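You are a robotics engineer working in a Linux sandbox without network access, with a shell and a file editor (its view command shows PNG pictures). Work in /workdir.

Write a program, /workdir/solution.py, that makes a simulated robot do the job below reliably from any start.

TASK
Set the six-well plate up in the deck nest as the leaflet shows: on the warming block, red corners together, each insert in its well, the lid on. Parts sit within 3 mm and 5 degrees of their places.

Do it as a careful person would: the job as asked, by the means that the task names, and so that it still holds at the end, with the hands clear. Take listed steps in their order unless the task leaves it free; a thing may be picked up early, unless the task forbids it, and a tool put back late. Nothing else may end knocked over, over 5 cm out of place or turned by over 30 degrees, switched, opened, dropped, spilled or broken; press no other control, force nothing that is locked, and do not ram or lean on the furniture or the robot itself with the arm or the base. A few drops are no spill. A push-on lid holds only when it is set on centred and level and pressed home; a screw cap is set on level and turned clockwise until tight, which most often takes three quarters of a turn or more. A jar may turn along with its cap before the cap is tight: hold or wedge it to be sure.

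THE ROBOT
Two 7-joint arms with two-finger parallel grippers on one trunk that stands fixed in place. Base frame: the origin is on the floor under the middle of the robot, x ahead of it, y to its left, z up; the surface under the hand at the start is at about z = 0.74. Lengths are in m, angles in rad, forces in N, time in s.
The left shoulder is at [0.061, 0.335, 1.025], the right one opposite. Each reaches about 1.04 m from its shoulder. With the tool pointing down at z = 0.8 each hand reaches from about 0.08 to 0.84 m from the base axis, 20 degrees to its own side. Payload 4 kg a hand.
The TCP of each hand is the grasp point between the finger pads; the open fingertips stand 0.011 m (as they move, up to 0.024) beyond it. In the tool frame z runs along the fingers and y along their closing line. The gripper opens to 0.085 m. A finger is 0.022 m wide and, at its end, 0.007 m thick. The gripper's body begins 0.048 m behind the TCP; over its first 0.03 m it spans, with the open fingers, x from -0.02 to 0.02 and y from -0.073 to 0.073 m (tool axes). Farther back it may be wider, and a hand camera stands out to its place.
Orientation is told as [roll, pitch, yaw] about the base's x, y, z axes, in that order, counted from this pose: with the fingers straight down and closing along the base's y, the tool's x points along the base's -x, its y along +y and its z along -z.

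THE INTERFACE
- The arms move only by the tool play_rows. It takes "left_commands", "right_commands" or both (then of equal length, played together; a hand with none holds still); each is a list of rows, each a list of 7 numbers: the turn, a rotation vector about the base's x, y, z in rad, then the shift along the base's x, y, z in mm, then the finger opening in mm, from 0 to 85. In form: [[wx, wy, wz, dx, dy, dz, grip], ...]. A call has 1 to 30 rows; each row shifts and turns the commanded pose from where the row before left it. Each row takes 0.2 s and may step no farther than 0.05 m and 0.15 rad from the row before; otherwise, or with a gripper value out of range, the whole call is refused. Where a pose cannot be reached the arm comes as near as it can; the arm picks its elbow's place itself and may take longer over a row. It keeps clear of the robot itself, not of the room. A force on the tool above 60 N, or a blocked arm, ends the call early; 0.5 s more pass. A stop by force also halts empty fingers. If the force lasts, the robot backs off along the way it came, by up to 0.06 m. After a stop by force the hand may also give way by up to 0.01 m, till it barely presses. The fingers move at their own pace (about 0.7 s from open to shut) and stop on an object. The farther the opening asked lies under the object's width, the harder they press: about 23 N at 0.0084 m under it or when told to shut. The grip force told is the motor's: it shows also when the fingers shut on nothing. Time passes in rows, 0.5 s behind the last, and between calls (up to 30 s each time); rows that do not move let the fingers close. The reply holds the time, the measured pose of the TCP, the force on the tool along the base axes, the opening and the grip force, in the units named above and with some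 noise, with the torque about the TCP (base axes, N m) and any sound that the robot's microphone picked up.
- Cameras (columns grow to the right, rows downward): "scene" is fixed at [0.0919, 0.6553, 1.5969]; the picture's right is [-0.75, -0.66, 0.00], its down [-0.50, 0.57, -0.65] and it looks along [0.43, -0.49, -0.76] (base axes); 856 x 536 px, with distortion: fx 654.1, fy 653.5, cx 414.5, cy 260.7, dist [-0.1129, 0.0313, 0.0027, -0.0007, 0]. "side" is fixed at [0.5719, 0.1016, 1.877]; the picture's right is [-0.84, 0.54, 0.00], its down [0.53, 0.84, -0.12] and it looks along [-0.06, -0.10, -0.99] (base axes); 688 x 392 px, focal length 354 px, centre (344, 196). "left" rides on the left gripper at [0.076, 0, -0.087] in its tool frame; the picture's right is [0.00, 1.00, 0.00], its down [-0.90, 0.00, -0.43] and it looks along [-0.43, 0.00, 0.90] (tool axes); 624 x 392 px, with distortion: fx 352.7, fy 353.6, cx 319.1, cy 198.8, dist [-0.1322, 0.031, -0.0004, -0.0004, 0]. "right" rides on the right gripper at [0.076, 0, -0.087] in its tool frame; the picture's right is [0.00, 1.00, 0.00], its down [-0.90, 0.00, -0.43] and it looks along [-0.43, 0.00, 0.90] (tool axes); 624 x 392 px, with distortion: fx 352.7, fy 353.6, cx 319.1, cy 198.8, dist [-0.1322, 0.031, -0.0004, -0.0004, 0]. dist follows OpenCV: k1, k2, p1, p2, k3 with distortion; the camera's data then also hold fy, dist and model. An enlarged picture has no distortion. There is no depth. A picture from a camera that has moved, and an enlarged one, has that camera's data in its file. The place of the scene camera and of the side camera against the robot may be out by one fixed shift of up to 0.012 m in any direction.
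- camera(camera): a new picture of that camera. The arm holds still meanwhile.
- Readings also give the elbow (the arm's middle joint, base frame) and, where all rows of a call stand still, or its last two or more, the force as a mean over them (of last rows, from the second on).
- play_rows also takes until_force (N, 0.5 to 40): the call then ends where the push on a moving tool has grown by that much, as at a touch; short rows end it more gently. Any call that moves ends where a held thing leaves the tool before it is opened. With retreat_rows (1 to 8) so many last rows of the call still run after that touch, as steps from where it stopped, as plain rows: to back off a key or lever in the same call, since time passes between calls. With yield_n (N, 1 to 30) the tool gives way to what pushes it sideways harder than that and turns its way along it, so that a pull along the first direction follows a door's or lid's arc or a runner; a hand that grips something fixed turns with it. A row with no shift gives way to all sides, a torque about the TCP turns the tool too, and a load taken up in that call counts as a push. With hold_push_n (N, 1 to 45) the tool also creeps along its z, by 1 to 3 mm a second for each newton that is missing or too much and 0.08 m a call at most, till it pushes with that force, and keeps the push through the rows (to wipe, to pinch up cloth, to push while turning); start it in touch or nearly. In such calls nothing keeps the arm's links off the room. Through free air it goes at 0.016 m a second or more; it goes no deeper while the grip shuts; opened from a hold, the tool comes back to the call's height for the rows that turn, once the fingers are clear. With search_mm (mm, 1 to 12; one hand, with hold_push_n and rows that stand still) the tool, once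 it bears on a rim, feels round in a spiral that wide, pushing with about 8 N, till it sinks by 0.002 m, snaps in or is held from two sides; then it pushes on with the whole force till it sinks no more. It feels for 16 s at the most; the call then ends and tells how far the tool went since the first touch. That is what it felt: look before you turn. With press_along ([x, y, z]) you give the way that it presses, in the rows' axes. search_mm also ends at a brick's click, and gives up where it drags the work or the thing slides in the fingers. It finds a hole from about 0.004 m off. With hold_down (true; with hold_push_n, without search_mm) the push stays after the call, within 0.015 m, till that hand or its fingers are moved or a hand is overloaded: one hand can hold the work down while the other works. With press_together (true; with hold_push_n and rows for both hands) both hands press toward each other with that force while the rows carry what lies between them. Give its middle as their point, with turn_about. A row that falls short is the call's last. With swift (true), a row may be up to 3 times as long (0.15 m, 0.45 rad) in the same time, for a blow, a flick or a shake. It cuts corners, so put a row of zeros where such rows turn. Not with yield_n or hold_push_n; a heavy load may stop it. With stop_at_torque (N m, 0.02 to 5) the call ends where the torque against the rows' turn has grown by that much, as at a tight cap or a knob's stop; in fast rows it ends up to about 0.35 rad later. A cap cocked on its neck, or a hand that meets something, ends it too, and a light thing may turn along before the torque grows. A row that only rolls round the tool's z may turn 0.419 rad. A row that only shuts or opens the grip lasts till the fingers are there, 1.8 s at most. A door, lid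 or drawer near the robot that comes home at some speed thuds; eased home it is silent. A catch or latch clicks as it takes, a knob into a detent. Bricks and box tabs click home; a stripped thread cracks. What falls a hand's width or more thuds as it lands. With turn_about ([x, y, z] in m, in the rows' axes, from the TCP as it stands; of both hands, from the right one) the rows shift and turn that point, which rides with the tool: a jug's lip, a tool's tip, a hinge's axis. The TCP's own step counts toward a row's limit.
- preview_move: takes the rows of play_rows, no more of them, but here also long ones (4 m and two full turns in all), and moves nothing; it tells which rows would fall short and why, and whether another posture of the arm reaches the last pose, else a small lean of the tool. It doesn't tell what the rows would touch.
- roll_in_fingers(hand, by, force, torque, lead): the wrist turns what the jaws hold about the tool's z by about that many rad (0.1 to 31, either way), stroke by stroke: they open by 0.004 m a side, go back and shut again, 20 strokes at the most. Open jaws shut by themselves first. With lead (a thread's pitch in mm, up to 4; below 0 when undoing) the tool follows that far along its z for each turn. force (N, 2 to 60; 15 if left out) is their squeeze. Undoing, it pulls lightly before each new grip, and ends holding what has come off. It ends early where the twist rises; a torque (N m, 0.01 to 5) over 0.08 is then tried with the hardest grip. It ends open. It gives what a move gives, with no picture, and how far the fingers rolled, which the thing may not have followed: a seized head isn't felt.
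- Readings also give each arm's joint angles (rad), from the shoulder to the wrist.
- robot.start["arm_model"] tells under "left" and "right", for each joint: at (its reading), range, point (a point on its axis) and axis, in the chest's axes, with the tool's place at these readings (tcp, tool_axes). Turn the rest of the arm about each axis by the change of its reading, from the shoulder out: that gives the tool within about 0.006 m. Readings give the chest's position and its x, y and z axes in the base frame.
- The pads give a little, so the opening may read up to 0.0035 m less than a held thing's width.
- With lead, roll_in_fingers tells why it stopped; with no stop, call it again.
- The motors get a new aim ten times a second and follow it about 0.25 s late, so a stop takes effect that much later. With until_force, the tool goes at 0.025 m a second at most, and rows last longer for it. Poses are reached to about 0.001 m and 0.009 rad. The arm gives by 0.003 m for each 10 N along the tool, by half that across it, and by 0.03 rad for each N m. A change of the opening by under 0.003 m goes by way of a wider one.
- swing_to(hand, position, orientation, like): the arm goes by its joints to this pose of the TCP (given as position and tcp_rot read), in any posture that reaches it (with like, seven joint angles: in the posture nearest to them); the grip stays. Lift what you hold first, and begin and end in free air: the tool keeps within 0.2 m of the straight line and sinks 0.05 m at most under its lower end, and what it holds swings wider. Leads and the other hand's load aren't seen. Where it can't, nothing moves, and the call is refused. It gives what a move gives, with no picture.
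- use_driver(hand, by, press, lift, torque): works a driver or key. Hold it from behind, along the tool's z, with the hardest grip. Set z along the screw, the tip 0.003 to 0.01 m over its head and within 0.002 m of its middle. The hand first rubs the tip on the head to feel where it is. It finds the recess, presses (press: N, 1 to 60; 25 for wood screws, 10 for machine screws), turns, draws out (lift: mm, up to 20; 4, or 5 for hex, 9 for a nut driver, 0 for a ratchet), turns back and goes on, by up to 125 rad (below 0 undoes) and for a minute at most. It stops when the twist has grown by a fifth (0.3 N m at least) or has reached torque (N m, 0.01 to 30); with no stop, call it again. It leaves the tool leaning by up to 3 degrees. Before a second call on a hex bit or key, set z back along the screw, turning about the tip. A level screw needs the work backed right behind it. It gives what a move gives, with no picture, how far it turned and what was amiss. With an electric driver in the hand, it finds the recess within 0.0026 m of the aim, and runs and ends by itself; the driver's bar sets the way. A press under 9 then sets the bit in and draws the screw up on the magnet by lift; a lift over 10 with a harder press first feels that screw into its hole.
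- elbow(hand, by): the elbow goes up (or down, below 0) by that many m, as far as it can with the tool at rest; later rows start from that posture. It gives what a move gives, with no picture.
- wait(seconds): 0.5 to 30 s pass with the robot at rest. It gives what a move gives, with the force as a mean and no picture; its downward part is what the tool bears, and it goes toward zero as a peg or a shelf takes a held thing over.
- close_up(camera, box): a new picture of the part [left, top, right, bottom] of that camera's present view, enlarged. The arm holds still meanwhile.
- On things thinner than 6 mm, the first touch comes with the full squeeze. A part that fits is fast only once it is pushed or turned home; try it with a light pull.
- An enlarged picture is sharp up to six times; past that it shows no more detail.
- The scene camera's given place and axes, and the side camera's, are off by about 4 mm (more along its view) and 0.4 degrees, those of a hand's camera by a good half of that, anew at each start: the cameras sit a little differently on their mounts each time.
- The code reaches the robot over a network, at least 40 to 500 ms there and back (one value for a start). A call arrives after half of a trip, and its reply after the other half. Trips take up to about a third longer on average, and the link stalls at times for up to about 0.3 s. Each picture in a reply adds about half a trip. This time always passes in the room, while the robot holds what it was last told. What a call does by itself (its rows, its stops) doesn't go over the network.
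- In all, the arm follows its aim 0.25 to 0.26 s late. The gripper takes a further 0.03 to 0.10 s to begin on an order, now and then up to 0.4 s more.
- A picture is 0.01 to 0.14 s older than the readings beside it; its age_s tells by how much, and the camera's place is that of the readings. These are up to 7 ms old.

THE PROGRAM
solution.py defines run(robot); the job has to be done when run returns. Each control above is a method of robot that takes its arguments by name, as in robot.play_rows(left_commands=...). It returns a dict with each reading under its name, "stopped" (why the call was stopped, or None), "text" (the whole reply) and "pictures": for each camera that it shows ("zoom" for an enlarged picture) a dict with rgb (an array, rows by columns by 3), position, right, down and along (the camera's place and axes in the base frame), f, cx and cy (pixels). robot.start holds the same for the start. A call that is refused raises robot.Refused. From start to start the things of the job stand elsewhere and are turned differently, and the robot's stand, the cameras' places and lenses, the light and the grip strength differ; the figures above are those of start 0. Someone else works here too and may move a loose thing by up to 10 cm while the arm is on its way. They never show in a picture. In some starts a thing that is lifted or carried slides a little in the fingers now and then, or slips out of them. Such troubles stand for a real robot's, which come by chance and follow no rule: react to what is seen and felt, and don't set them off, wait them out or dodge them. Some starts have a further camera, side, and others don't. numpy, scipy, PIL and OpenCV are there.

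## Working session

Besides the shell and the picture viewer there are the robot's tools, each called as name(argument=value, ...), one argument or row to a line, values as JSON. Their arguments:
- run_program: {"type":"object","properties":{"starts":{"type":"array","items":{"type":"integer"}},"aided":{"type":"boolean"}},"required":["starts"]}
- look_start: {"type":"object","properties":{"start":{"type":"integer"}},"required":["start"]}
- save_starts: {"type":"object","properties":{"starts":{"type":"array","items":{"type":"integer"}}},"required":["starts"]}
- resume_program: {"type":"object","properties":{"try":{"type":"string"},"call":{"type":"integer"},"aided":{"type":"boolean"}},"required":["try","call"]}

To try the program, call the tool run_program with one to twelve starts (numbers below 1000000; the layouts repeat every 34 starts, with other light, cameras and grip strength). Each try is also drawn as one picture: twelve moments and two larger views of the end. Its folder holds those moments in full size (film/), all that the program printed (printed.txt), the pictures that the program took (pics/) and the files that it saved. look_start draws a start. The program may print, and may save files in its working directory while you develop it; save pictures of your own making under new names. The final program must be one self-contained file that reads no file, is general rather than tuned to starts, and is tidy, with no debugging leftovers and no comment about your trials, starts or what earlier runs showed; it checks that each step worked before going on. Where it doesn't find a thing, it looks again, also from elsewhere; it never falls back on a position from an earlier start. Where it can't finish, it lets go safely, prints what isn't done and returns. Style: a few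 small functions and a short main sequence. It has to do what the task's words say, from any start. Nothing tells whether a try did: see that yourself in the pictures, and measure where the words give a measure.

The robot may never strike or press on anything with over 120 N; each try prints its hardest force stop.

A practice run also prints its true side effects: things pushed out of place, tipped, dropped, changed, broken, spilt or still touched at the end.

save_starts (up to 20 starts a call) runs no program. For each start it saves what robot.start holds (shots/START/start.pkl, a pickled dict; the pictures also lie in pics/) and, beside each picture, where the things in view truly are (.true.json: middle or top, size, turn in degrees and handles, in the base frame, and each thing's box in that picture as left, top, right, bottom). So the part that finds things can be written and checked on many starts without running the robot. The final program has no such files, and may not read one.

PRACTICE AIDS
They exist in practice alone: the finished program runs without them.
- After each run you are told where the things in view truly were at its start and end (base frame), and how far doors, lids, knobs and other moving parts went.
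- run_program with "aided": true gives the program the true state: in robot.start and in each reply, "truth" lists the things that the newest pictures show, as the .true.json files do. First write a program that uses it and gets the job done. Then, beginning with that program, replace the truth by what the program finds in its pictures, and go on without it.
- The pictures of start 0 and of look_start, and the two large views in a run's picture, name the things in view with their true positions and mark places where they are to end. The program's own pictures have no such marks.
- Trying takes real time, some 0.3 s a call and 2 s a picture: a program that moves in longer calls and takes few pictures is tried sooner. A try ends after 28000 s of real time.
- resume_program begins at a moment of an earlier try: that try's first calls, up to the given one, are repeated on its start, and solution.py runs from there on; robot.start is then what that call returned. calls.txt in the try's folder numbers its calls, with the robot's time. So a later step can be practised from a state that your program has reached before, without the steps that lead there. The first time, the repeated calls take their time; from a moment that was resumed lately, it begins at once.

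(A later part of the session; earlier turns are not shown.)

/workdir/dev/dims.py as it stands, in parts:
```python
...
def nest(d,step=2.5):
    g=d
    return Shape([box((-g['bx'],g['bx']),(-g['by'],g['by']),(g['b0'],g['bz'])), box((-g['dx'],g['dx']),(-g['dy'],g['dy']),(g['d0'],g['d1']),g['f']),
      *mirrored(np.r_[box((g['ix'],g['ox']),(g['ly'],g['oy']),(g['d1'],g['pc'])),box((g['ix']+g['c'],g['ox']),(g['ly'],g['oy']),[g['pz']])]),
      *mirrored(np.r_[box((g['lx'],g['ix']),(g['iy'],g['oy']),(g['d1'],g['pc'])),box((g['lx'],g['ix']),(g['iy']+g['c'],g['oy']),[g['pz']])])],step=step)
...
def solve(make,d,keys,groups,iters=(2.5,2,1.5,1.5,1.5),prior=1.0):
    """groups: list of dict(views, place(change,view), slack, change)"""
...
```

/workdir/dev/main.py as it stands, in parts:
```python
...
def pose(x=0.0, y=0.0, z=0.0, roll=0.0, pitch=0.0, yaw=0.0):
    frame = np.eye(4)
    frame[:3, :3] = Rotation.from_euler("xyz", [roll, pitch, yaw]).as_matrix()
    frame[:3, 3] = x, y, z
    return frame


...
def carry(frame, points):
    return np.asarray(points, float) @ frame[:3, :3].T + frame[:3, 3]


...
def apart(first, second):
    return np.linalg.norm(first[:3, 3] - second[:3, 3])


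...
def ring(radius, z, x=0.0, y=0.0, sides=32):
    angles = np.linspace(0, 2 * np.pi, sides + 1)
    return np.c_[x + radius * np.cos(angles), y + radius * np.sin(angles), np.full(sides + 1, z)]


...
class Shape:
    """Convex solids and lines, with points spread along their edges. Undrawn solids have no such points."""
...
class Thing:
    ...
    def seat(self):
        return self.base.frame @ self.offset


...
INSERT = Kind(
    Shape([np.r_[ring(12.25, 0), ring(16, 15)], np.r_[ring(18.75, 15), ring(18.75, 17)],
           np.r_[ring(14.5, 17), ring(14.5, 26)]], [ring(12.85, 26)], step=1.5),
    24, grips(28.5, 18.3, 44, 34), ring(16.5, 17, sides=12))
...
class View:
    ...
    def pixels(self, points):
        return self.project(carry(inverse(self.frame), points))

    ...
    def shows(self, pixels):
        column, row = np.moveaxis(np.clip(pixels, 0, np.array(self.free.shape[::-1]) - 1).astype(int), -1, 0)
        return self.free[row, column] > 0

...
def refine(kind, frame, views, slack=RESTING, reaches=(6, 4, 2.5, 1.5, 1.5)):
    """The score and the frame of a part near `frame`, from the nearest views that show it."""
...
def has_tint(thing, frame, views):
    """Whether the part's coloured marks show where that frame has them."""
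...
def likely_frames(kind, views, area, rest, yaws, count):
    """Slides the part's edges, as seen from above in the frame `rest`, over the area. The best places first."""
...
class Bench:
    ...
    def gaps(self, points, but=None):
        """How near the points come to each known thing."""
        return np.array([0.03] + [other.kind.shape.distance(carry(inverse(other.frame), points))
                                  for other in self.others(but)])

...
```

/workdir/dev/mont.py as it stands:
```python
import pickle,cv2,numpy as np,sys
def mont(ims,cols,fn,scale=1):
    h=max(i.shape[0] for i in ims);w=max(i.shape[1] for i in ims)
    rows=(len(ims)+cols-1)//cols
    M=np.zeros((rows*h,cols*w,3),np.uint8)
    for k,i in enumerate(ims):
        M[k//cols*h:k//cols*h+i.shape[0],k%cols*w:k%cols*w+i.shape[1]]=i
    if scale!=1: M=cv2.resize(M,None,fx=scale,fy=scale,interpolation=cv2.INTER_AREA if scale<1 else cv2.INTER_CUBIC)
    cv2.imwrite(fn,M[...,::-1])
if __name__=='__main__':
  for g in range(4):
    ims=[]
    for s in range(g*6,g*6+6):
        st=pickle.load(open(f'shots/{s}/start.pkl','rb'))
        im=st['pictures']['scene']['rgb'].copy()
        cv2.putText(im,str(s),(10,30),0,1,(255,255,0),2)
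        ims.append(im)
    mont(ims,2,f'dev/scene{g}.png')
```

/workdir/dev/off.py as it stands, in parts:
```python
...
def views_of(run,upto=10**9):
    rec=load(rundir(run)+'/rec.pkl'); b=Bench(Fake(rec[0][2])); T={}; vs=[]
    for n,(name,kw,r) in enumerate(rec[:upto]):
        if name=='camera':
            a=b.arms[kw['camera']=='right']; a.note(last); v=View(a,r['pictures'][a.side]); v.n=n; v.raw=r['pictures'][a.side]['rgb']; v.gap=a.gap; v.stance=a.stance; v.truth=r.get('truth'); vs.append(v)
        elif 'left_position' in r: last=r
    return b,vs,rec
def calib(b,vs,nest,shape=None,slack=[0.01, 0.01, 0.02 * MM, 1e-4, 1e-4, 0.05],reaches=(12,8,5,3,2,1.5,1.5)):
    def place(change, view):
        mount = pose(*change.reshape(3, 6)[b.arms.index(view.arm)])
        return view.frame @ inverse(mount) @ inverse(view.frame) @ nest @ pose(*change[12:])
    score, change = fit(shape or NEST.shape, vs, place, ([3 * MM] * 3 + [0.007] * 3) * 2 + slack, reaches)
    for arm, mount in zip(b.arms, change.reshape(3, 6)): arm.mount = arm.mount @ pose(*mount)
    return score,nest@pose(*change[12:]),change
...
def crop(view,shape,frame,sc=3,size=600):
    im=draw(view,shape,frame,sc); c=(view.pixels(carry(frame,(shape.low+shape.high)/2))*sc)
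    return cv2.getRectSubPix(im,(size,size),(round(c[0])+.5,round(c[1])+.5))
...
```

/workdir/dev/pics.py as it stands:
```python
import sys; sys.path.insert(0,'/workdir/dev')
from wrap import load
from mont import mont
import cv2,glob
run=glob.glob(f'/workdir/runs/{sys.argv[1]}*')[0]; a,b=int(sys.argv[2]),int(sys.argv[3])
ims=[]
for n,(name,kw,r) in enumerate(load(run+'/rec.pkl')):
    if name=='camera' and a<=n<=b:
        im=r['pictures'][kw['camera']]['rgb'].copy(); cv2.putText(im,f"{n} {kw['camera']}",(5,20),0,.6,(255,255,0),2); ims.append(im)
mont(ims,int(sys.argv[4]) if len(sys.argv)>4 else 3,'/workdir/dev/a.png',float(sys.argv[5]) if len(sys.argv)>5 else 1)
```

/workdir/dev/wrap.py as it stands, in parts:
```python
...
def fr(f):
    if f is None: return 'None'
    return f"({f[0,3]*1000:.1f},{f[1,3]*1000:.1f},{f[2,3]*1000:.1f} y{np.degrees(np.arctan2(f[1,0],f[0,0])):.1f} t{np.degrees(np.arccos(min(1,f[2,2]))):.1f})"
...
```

```bash
cd /workdir; cat runs/012_start0/log.txt | grep -v "measure.*insert 0.[6-9]" | cut -c1-190
```

```text
[60 16]   sink None touch [559.0 121.1 810.0   0.1   0.2 271.6] [0.7, 0.3, 0.6] [0.01, 0.02, 0.03]
[61 20] calibrated 0.72 (559.9,120.2,740.0 y-90.0 t0.0) ['(764.4,-640.2,740.0 y-89.8 t0.0)', '(721.4,199.1,740.0 y-88.7 t0.0)']
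[61 58] parts war(420.2,333.6,740.0 y98.2 t0.0) pla(603.4,406.7,740.0 y-43.5 t0.0) blu(439.0,19.3,740.0 y1.7 t0.0) blu(512.4,-94.7,740.0 y-0.8 t0.0) yel(451.8,91.6,740.0 y6.2 t0.0) yel(571.3
[61 58] PLAN warming block (420.2,333.6,740.0 y98.2 t0.0) left cost 0.34 0.0 50 [420.2 333.6 763.9  -0.0  -0.0 278.2] -> (559.9,120.2,786.0 y-90.0 t0.0)
[64 58]   measure warming block 0.68 (419.3,333.8,740.0 y98.3 t0.0) d [-0.8  0.2 -0.0] err[-0.7 -0.2 -0.2] t0
[73 60]   load 0.83 shift 0.3 [ 0.0 -0.2  0.0] gap 50.2 err[0.1 0.5 0.1] t0  t0.1)
[77 60]   sink 2 touch [ 0.5 -0.1  0.5  0.0  0.1  0.2] [-0.9, 0.3, -0.7] [-0.08, 0.01, -0.01]
[83 60]   measure warming block 0.75 (560.3,120.2,787.2 y-89.8 t0.2) d [0.4 0.0 1.2] err[0.2 0.2 1.0] t0
[83 60]   seated [1, 0, 0, 0, 0, 0, 0, 0, 0]
[83 60] PLAN plate (603.4,406.7,740.0 y-43.5 t0.0) left cost 0.29 0.0 80.5 [603.4 406.7 760.2  -0.0  -0.0 316.5] -> (559.9,120.2,796.0 y-90.0 t0.0)
[86 61]   measure plate 0.5 (603.7,406.5,740.0 y-43.4 t0.0) d [ 0.3 -0.1 -0.0] err[-0.3 -0.5  0.0] t0
[94 66]   load 0.85 shift 0.9 [-0.3  0.5 -0.3] gap 80.0 err[ 0.5 -0.1 -0.2] t0  t0.2)
[101 66]   sink 5 touch [ 0.7  0.0 -0.4  0.0 -0.3  0.2] [-0.4, -1.5, -0.3] [-0.02, -0.02, -0.02]
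[107 66]   measure plate 0.63 (560.4,120.5,795.7 y-89.9 t0.7) d [ 0.5  0.3 -0.3] err[-0.6  0.4 -0.3] t0
[107 66]   seated [1, 1, 0, 0, 0, 0, 0, 0, 0]
[107 67] PLAN blue insert (439.0,19.3,740.0 y1.7 t0.0) left cost 0.55 0.0 28.5 [439.0  19.3 781.8   0.0  -0.0 211.7] -> (579.8,160.1,801.0 y-90.0 t0.0)
[110 68]   measure blue insert 0.59 (439.0,19.5,740.0 y1.1 t0.0) d [ 0.0  0.3 -0.0] err[0.0 0.5 0.0] t0
[117 69]   load 0.82 shift 0.4 [-0.3  0.2  0.3] gap 27.7 err[-0.3  0.5 -0.4] t0  t0.4)
[122 69]   sink 3 touch [-0.3  0.9 -0.2  0.0 -0.2 -0.2] [0.6, 0.8, 0.8] [-0.04, -0.02, -0.02]
[128 70]   seated [1, 1, 1, 0, 0, 0, 0, 0, 0]
[128 71] PLAN blue insert (512.4,-94.7,740.0 y-0.8 t0.0) left cost 0.46 0.0 28.5 [512.4 -94.7 781.8  -0.0  -0.0 209.2] -> (540.7,121.0,801.0 y-90.0 t0.0)
[131 71]   measure blue insert 0.52 (512.7,-94.6,740.0 y-0.0 t0.0) d [ 0.3  0.2 -0.0] err[-0.3  0.4  0.0] t0
[140 73]   load 0.79 shift 0.4 [-0.1  0.2  0.3] gap 28.5 err[ 0.2 -0.3  0.2] t0  t0.5)
[144 73]   sink 2 touch [ 0.8 -0.1 -0.1  0.1 -0.1 -0.1] [-0.1, -0.2, 1.2] [0.02, -0.01, 0.0]
[150 74]   seated [1, 1, 1, 1, 0, 0, 0, 0, 0]
[150 75] PLAN yellow insert (451.8,91.6,740.0 y6.2 t0.0) left cost 1.48 0.0 28.5 [451.8  91.6 781.8  -0.0  -0.0 186.2] -> (579.9,121.0,801.0 y-90.0 t0.0)
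[164 77]   load 0.86 shift 0.3 [-0.1  0.2  0.0] gap 28.8 err[-0.0 -0.1 -0.1] t0  t0.3)
[168 77]   sink 2 touch [ 0.6 -0.5 -0.1 -0.1  0.1  0.1] [0.6, 0.0, 0.6] [-0.02, 0.01, -0.01]
[174 78]   seated [1, 1, 1, 1, 1, 0, 0, 0, 0]
[174 79] PLAN yellow insert (571.3,-2.2,740.0 y0.6 t0.0) right cost 0.74 0.0 28.5 [571.3  -2.2 781.8   0.0   0.0 -74.4] -> (540.8,81.9,801.0 y-90.0 t0.0)
[178 80]   measure yellow insert 0.05 None d None 
[178 80] PRINT Trying again: the yellow insert is no longer where it was.
[185 81] found yellow insert (521.2,-64.2,740.0 y10.0 t0.0)
[185 82] PLAN yellow insert (521.2,-64.2,740.0 y10.0 t0.0) left cost 0.69 0.0 28.5 [521.2 -64.2 781.8   0.0   0.0  55.0] -> (540.8,81.9,801.0 y-90.0 t0.0)
[199 85]   load 0.78 shift 0.3 [-0.3  0.0  0.3] gap 28.3 err[-0.1  0.1 -0.6] t0  t0.1)
[204 85]   sink 3 touch [-0.9  0.3  0.0  0.1  0.2 -0.2] [-0.6, 0.5, 0.6] [-0.02, 0.0, 0.01]
[210 86]   seated [1, 1, 1, 1, 1, 1, 0, 0, 0]
[210 88] PLAN green insert (438.9,-259.4,740.0 y4.7 t0.0) right cost 1.52 0.0 28.5 [ 438.9 -259.4  781.8    0.0    0.0  -85.3] -> (579.9,81.9,801.0 y-90.0 t0.0)
[222 90]   load 0.7 shift 0.3 [0.0 0.2 0.3] gap 28.2 err[-0.3 -0.2  0.3] t0  t0.4)
[224 90]   sink 0 touch [-0.1  0.0 -0.2  0.0 -0.2  0.1] [-0.6, -0.1, 0.3] [0.02, -0.02, 0.01]
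[230 92]   seated [1, 1, 1, 1, 1, 1, 1, 0, 0]
[230 113] PLAN green insert (663.2,30.3,740.0 y5.5 t0.0) right cost 2.14 0.75 28.5 [663.9  28.6 784.0   0.0  17.2 -69.5] -> (540.7,160.1,801.0 y-90.0 t0.0)
[240 115]   load 0.7 shift 0.2 [-0.1  0.0  0.0] gap 29.0 err[ 0.5 -0.0 -0.9] t0  t0.3)
[244 115]   sink 2 touch [-0.2 -0.9 -0.5 -0.2 -0.0  0.3] [0.8, 0.3, -0.1] [0.01, -0.01, 0.0]
[250 117]   seated [1, 1, 1, 1, 1, 1, 1, 1, 0]
[250 117] PLAN lid (667.5,-249.2,740.0 y59.0 t0.0) right cost 0.68 0.0 14 [ 667.5 -249.2  798.1    0.0    0.0 -121.0] -> (560.3,121.0,802.0 y-90.0 t0.0)
[253 118]   measure lid 0.49 (667.9,-249.3,740.0 y59.1 t0.0) d [ 0.3 -0.2 -0.0] err[-0.1 -0.3 -0.1] t0
[262 122]   load 0.47 shift 0.7 [-0.1 -0.2 -0.3] gap 14.1 err[ 0.1 -0.3  0.3] t0  t0.4)
[266 122]   sink 2 touch [ 0.2 -0.9 14.0 -0.2 -0.1 -0.0] [-0.3, 0.6, 1.6] [-0.12, 0.01, -0.02]
[270 122]   sink 1 touch [ 0.9  0.2 14.3  0.1 -0.2 -0.1] [-0.1, -0.1, 0.3] [0.06, 0.01, 0.02]
[274 125]   load 0.51 shift 0.3 [ 0.1 -0.2  0.0] gap 14.1 err[-0.1 -0.1  0.6] t0  t0.3)
[280 125]   sink 4 touch [ 0.3 -0.4 14.2 -0.2 -0.1 -0.0] [0.4, 0.3, 1.2] [-0.06, 0.04, 0.0]
[286 125]   sink 3 touch [ 0.3  0.0  0.5  0.1 -0.2 -0.2] [0.4, -0.2, 0.9] [0.02, 0.04, -0.02]
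[292 126]   measure lid 0.7 (559.9,121.1,801.5 y-90.0 t0.4) d [-0.4  0.1 -0.5] err[-0.2 -0.0 -0.6] t0
[292 126]   seated [1, 1, 1, 1, 1, 1, 1, 1, 1]
[295 126] PRINT The plate is set up.
```

```bash
cd /workdir; cat runs/012_start17/log.txt | grep -v "measure.*insert 0.[6-9]\|not to be seen\|no hand" | cut -c1-420; cd dev; python pics.py 012_start17 0 60 3 0.8
```

```text
[60 17]   sink None touch [659.4 119.6 809.9   0.2   0.1 269.8] [0.0, 0.2, 0.5] [0.0, 0.01, -0.02]
[61 21] calibrated 0.83 (659.9,120.0,740.0 y-90.0 t0.0) ['(869.2,-640.9,740.0 y-90.1 t0.0)', '(843.0,204.8,740.0 y-94.1 t0.0)']
[61 58] parts war(532.1,297.5,739.9 y10.0 t0.0) pla(700.5,303.1,739.9 y-106.1 t0.0) blu(564.9,-18.8,739.9 y10.8 t0.0) blu(806.6,-145.9,739.9 y-2.3 t0.0) yel(512.2,-101.8,739.9 y10.2 t0.0) yel(791.7,-38.2,739.9 y-1.6 t0.0) gre(482.7,35.2,739.9 y11.7 t0.0) gre(644.6,-74.6,739.9 y10.0 t0.0) lid(702.9,-271.6,739.9 y8.5 t0.0)
[61 59] PLAN warming block (532.1,297.5,739.9 y10.0 t0.0) left cost 0.44 0.0 50 [532.1 297.5 763.8  -0.0   0.0 190.0] -> (659.9,120.0,786.0 y-90.0 t0.0)
[64 59]   measure warming block 0.66 (532.2,297.6,739.9 y9.8 t0.0) d [ 0.1  0.1 -0.0] err[ 0.2  0.6 -0.3] t0
[72 61]   load 0.84 shift 0.4 [ 0.3 -0.2  0.0] gap 50.2 err[-0.2  0.7 -0.2] t0  t0.1)
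[74 61]   sink 0 touch [-0.1 -0.0  0.3  0.0 -0.1  0.3] [-0.8, 0.7, -1.2] [0.01, 0.02, -0.03]
[80 61]   measure warming block 0.75 (659.9,119.8,787.2 y-89.6 t0.1) d [ 0.0 -0.2  1.2] err[-0.1 -0.2  1.0] t0
[80 61]   seated [1, 0, 0, 0, 0, 0, 0, 0, 0]
[80 61] PLAN plate (700.5,303.1,739.9 y-106.1 t0.0) left cost 0.2 0.0 80.5 [700.5 303.1 760.1   0.0  -0.0 253.9] -> (659.9,120.0,796.0 y-90.0 t0.0)
[83 61]   measure plate 0.55 (700.7,302.8,739.9 y-106.0 t0.0) d [ 0.1 -0.2 -0.0] err[-0.3 -0.2 -0.1] t0
[90 66]   load 0.86 shift 1.2 [-0.3  0.5 -0.6] gap 80.0 err[-0.6 -0.4 -0.9] t0  t0.8)
[96 66]   sink 4 touch [-0.2 -0.3  0.4 -0.1  0.1 -0.1] [0.0, 0.8, 0.4] [-0.02, -0.03, 0.0]
[102 67]   measure plate 0.63 (659.8,120.1,795.8 y-90.1 t0.7) d [-0.1  0.1 -0.2] err[-0.2 -0.0 -0.2] t0
[102 67]   seated [1, 1, 0, 0, 0, 0, 0, 0, 0]
[102 68] PLAN blue insert (564.9,-18.8,739.9 y10.8 t0.0) left cost 0.46 0.0 28.5 [564.9 -18.8 781.7  -0.0   0.0 265.8] -> (679.4,159.6,801.0 y-90.1 t0.0)
[113 70]   load 0.7 shift 0.8 [-0.7  0.2  0.3] gap 28.9 err[ 0.2 -0.2 -0.4] t1  t0.4)
[119 70]   sink 4 touch [ 0.3  0.3 -0.2 -0.1 -0.0  0.2] [-0.1, 0.4, 0.5] [0.04, -0.01, 0.04]
[125 70]   seated [1, 1, 1, 0, 0, 0, 0, 0, 0]
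[125 78] PLAN blue insert (806.6,-145.9,739.9 y-2.3 t0.0) right cost 1.24 0.75 28.5 [ 805.6 -147.4  783.9   -0.0   17.2 -122.3] -> (640.2,120.6,801.0 y-90.1 t0.0)
[136 80]   load 0.73 shift 0.6 [-0.1  0.5 -0.3] gap 28.8 err[ 0.2 -0.3 -0.9] t0  t0.4)
[143 80]   sink 5 touch [-0.8  0.6 -0.5  0.1  0.0 -0.1] [0.6, 0.2, 0.3] [-0.02, 0.01, -0.01]
[149 80]   seated [1, 1, 1, 1, 0, 0, 0, 0, 0]
[149 81] PLAN yellow insert (512.2,-101.8,739.9 y10.2 t0.0) left cost 1.48 0.0 28.5 [ 512.2 -101.8  781.7    0.0    0.0   85.2] -> (679.3,120.5,800.9 y-90.1 t0.0)
[161 84]   load 0.79 shift 0.6 [-0.3  0.5  0.0] gap 28.7 err[-0.2  0.4 -0.6] t0  t0.1)
[166 84]   sink 3 touch [-0.1 -0.3 -0.3 -0.0 -0.1 -0.1] [0.2, 0.1, 0.2] [-0.01, -0.01, -0.01]
[172 85]   seated [1, 1, 0, 1, 1, 0, 0, 0, 0]
[841 324] found blue insert (659.6,104.8,739.9 y-0.3 t0.0)
[844 539] PRINT Not in place: blue insert, yellow insert, green insert, green insert, lid
```

View /workdir/dev/a.png

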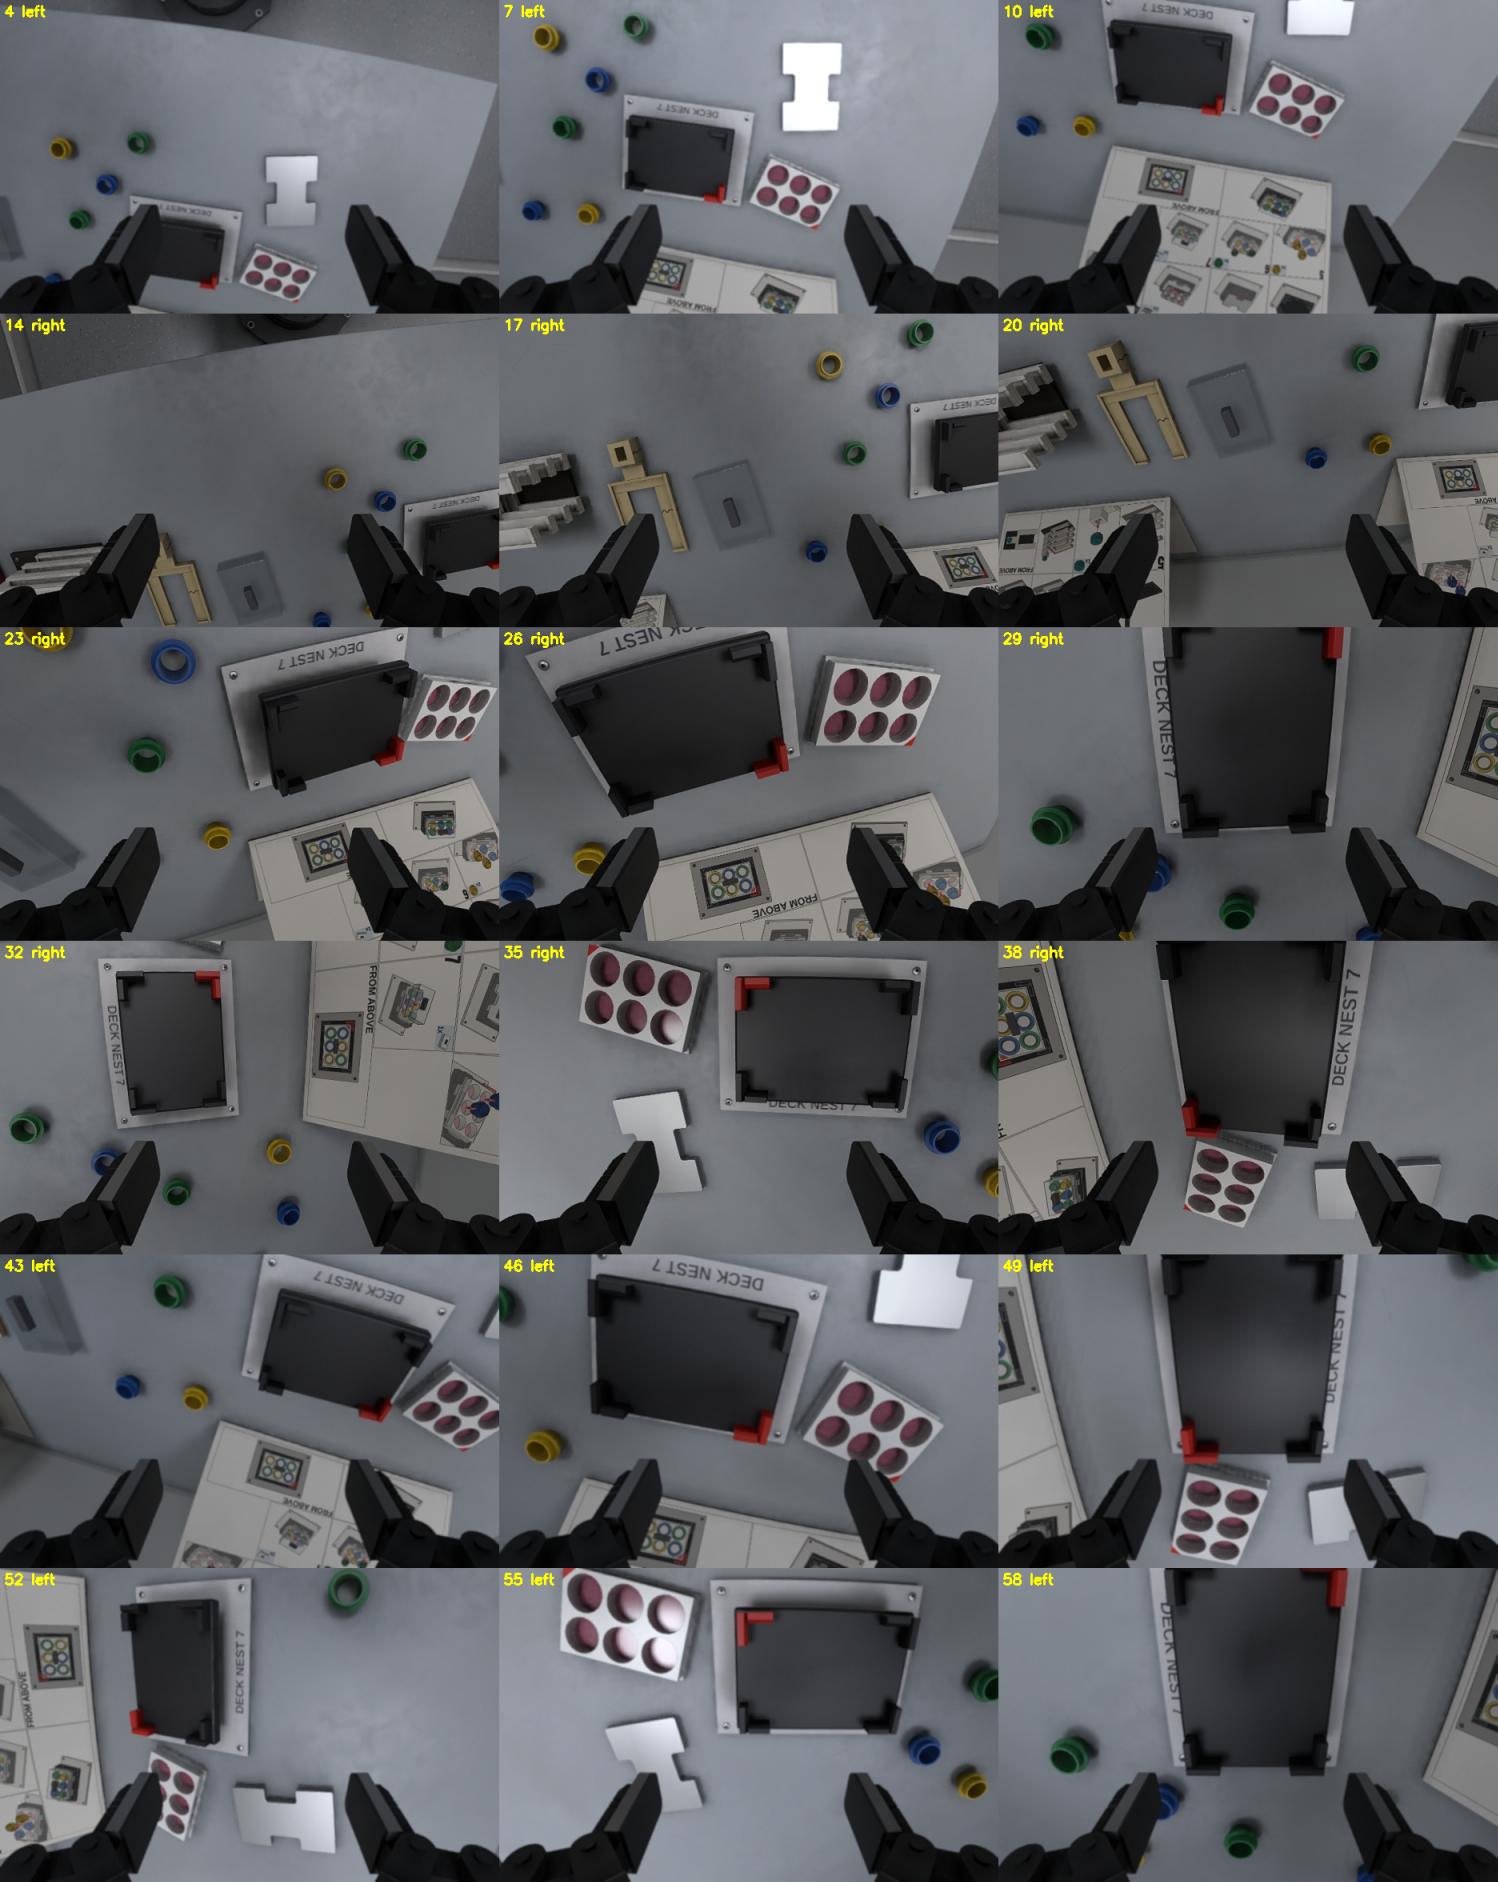

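```bash
cd /workdir; grep "^\[172\|^\[149\|^\[125" runs/012_start17/log.txt | cut -c1-200; cd dev; python pics.py 012_start17 170 181 3 0.8; cat > t9.py <<'E'
from off import *
b,vs,rec=views_of('012_start17',182)
b.nest.frame=pose(.66,.12,.74,yaw=-np.pi/2)
print(calib(b,vs[:18],b.nest.frame,slack=[1e-6]*6)[0])
b.parts[1].frame=pose(.6598,.1201,.796,yaw=-np.pi/2); b.parts[0].frame=b.parts[0].seat
for k in (3,4): b.parts[k].frame=b.parts[k].seat
t=b.parts[2]
views=[v for v in vs if v.n>172]; print([v.n for v in views])
for F in likely_frames(INSERT,views,t.seat[:2,3:]+[-.22,.22],pose(z=.801),[0,.09,.18],6):
    s,F=refine(INSERT,F,views); print(round(s,2),fr(F),has_tint(t,F,views),b.gaps(carry(F,INSERT.shape.points)).min())
E
python t9.py
```

```text
[125 70]   measure blue insert 0.7 (679.2,160.0,799.4 y-90.4 t0.7) d [-0.2  0.3 -1.5] err[-0.7  0.1 -1.6] t0
[125 70]   seated [1, 1, 1, 0, 0, 0, 0, 0, 0]
[125 78] PLAN blue insert (806.6,-145.9,739.9 y-2.3 t0.0) right cost 1.24 0.75 28.5 [ 805.6 -147.4  783.9   -0.0   17.2 -122.3] -> (640.2,120.6,801.0 y-90.1 t0.0)
[149 80]   measure blue insert 0.82 (679.5,160.9,800.5 y-90.3 t0.5) d [ 0.1  1.3 -0.4] err[-0.4  0.8 -0.5] t0
[149 80]   measure blue insert 0.84 (639.4,121.8,801.2 y-90.2 t0.6) d [-0.8  1.2  0.2] err[0.4 0.7 0.2] t0
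[149 80]   seated [1, 1, 1, 1, 0, 0, 0, 0, 0]
[149 81] PLAN yellow insert (512.2,-101.8,739.9 y10.2 t0.0) left cost 1.48 0.0 28.5 [ 512.2 -101.8  781.7    0.0    0.0   85.2] -> (679.3,120.5,800.9 y-90.1 t0.0)
[172 84]   measure blue insert 0.64 (679.1,162.3,798.6 y-90.7 t1.5) d [-0.3  2.7 -2.4] err[ 0.2  1.0 -2.4] t0
[172 84]   measure blue insert 0.65 (638.8,120.7,800.1 y-89.8 t0.6) d [-1.4  0.1 -0.9] err[ 0.7 -0.3 -0.9] t0
[172 85]   measure yellow insert 0.69 (679.0,121.0,799.6 y-90.6 t0.9) d [-0.3  0.5 -1.4] err[ 0.1  0.8 -1.5] t0
[172 85]   seated [1, 1, 0, 1, 1, 0, 0, 0, 0]
0.6987040912356817
[175, 178, 181]
0.29 (754.8,-10.6,801.0 y11.8 t0.0) False 0.03
0.6 (678.9,120.3,801.0 y3.1 t0.0) False -0.006950162181200131
0.55 (679.0,160.3,801.0 y-1.4 t0.0) True -0.006950159588989684
0.57 (638.6,120.5,801.0 y10.7 t0.0) True -0.00695015958832999
0.27 (638.3,79.7,801.0 y9.5 t0.0) False -0.006950156286255931
0.24 (676.9,79.6,801.0 y12.1 t0.0) False -0.006950156808290902
```

View /workdir/dev/a.png

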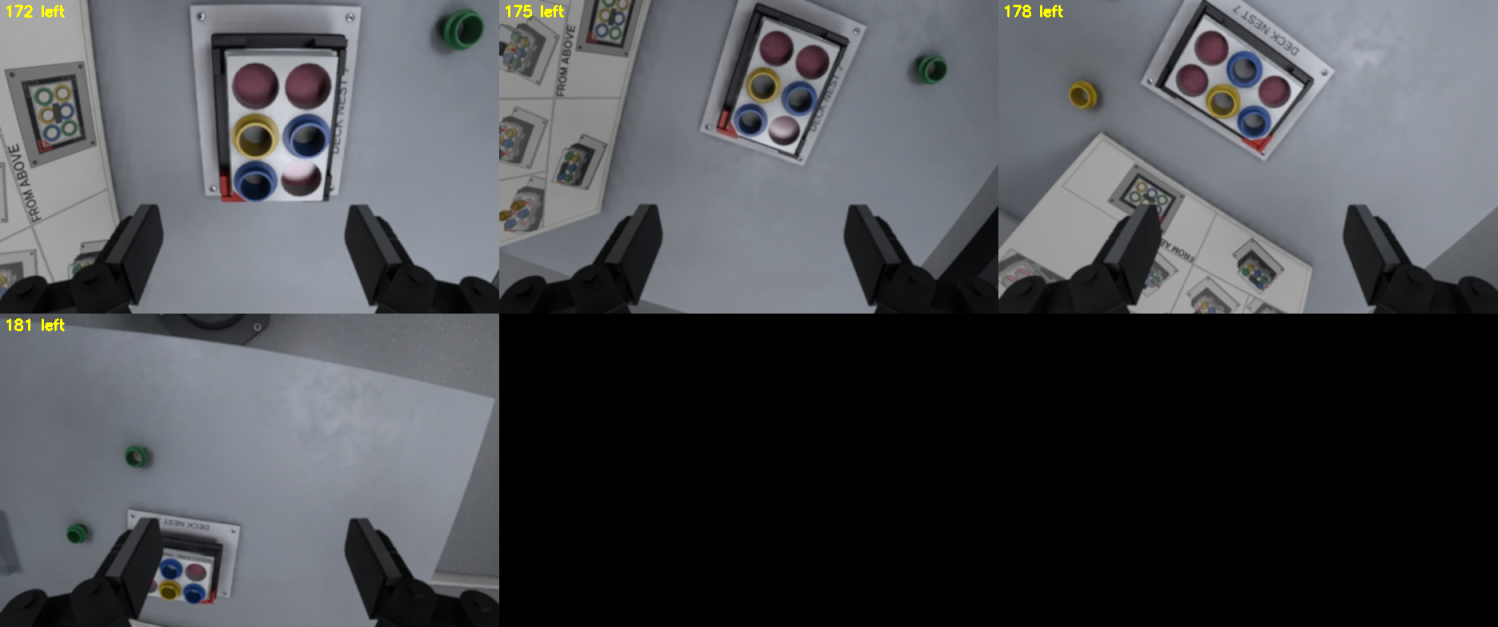

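```bash
cd /workdir/dev; cat > t7.py <<'E'
from dims import *
import dims
REST=(8*MM,8*MM,1e-6,1e-6,1e-6,.1)
def grp(views,F,slack=REST): return dict(views=views,place=lambda c,v,F=F:F@pose(*c),slack=list(slack),change=np.zeros(6))
def ins(g,step=1.5):
    return Shape([np.r_[ring(g['r0'],0),ring(g['r1'],15)],np.r_[ring(g['rf'],g['f0']),ring(g['rf'],g['f1'])],np.r_[ring(g['rc'],g['f1']),ring(g['rc'],g['h'])]],[ring(g['ri'],g['h'])],step=step)
def plate(g,step=2.5):
    return Shape([box((-g['sx'],g['sx']),(-g['sy'],g['sy']),(0,g['sz'])),box((-g['x'],g['x']),(-g['y'],g['y']),(g['sz'],g['h']))],[ring(g['r'],g['h'],g['p']*c,g['p']/2*r) for r in(1,-1) for c in(-1,0,1)],step=step)
GI=[];GP=[]
for run,N in (('012_start0',(.56,.12)),('012_start17',(.66,.12))):
    b,vs,rec=views_of(run,260 if run[-1]=='0' else 173); N=pose(*N,.74,yaw=-np.pi/2)
    print(calib(b,vs[:18],N,slack=[1e-6]*6)[0])
    seen={}
    for v in vs:
        for t in v.truth:
            k=INSERT if 'insert' in t['name'] else PLATE if 'six' in t['name'] else None
            z=t['foot_top_z'][0] if k else 0
            if k and t['tilt']==0 and z in (.74,.801,.796) and v.gap>40 and not(k is PLATE and v.n>110):
                F=pose(*t['centre'][:2],z,yaw=np.radians(t['yaw']))
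                if v.shows(v.pixels(carry(F,k.shape.points))).mean()>.6 and apart(v.frame,F)<.3:
                    seen.setdefault((k,t['name'],tuple(t['centre'])),(F,[]))[1].append(v)
    for (k,_,_),(F,V) in seen.items():
        if k is PLATE: F=max((refine(k,G,V) for G in (F,F@pose(yaw=np.pi))),key=lambda p:p[0])[1]
        (GI if k is INSERT else GP).append(grp(V[-3:],F))
print(len(GI),len(GP))
dims.print=lambda *a:print(*a[:3]) 
d=dict(r0=12.25,r1=16,rf=18.75,f0=15,f1=17,rc=14.5,h=26,ri=12.85); solve(ins,d,list(d),GI)
d=dict(sx=64,sy=42.75,sz=6,x=61.5,y=40.25,h=20,r=17.7,p=39.12); solve(plate,d,list(d),GP)
g=GP[1]; v=g['views'][-1]; g2=GI[2]; v2=g2['views'][-1]
mont([crop(g['views'][-1],PLATE.shape,g['place'](g['change'],0),3,700) for g in GP[:2]]+[crop(g['views'][-1],INSERT.shape,g['place'](g['change'],0),7,700) for g in (GI[1],GI[8])],2,'a.png')
E
python t7.py
```

```text
0.6908225401963363
0.6987040912356817
29 4
2.5 score 0.772
2 score 0.801
1.5 score 0.817
1.5 score 0.818
1.5 score 0.818
r0=13.32±0.05, r1=16.04±0.60, rf=18.84±0.01, f0=15.31±0.08, f1=16.36±0.05, rc=14.52±0.01, h=25.65±0.03, ri=12.63±0.01
2.5 score 0.832
2 score 0.834
1.5 score 0.843
1.5 score 0.846
1.5 score 0.847
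sx=64.26±0.12, sy=42.77±0.17, sz=5.64±0.49, x=61.41±0.11, y=40.30±0.07, h=19.46±0.24, r=17.44±0.03, p=39.29±0.07
```

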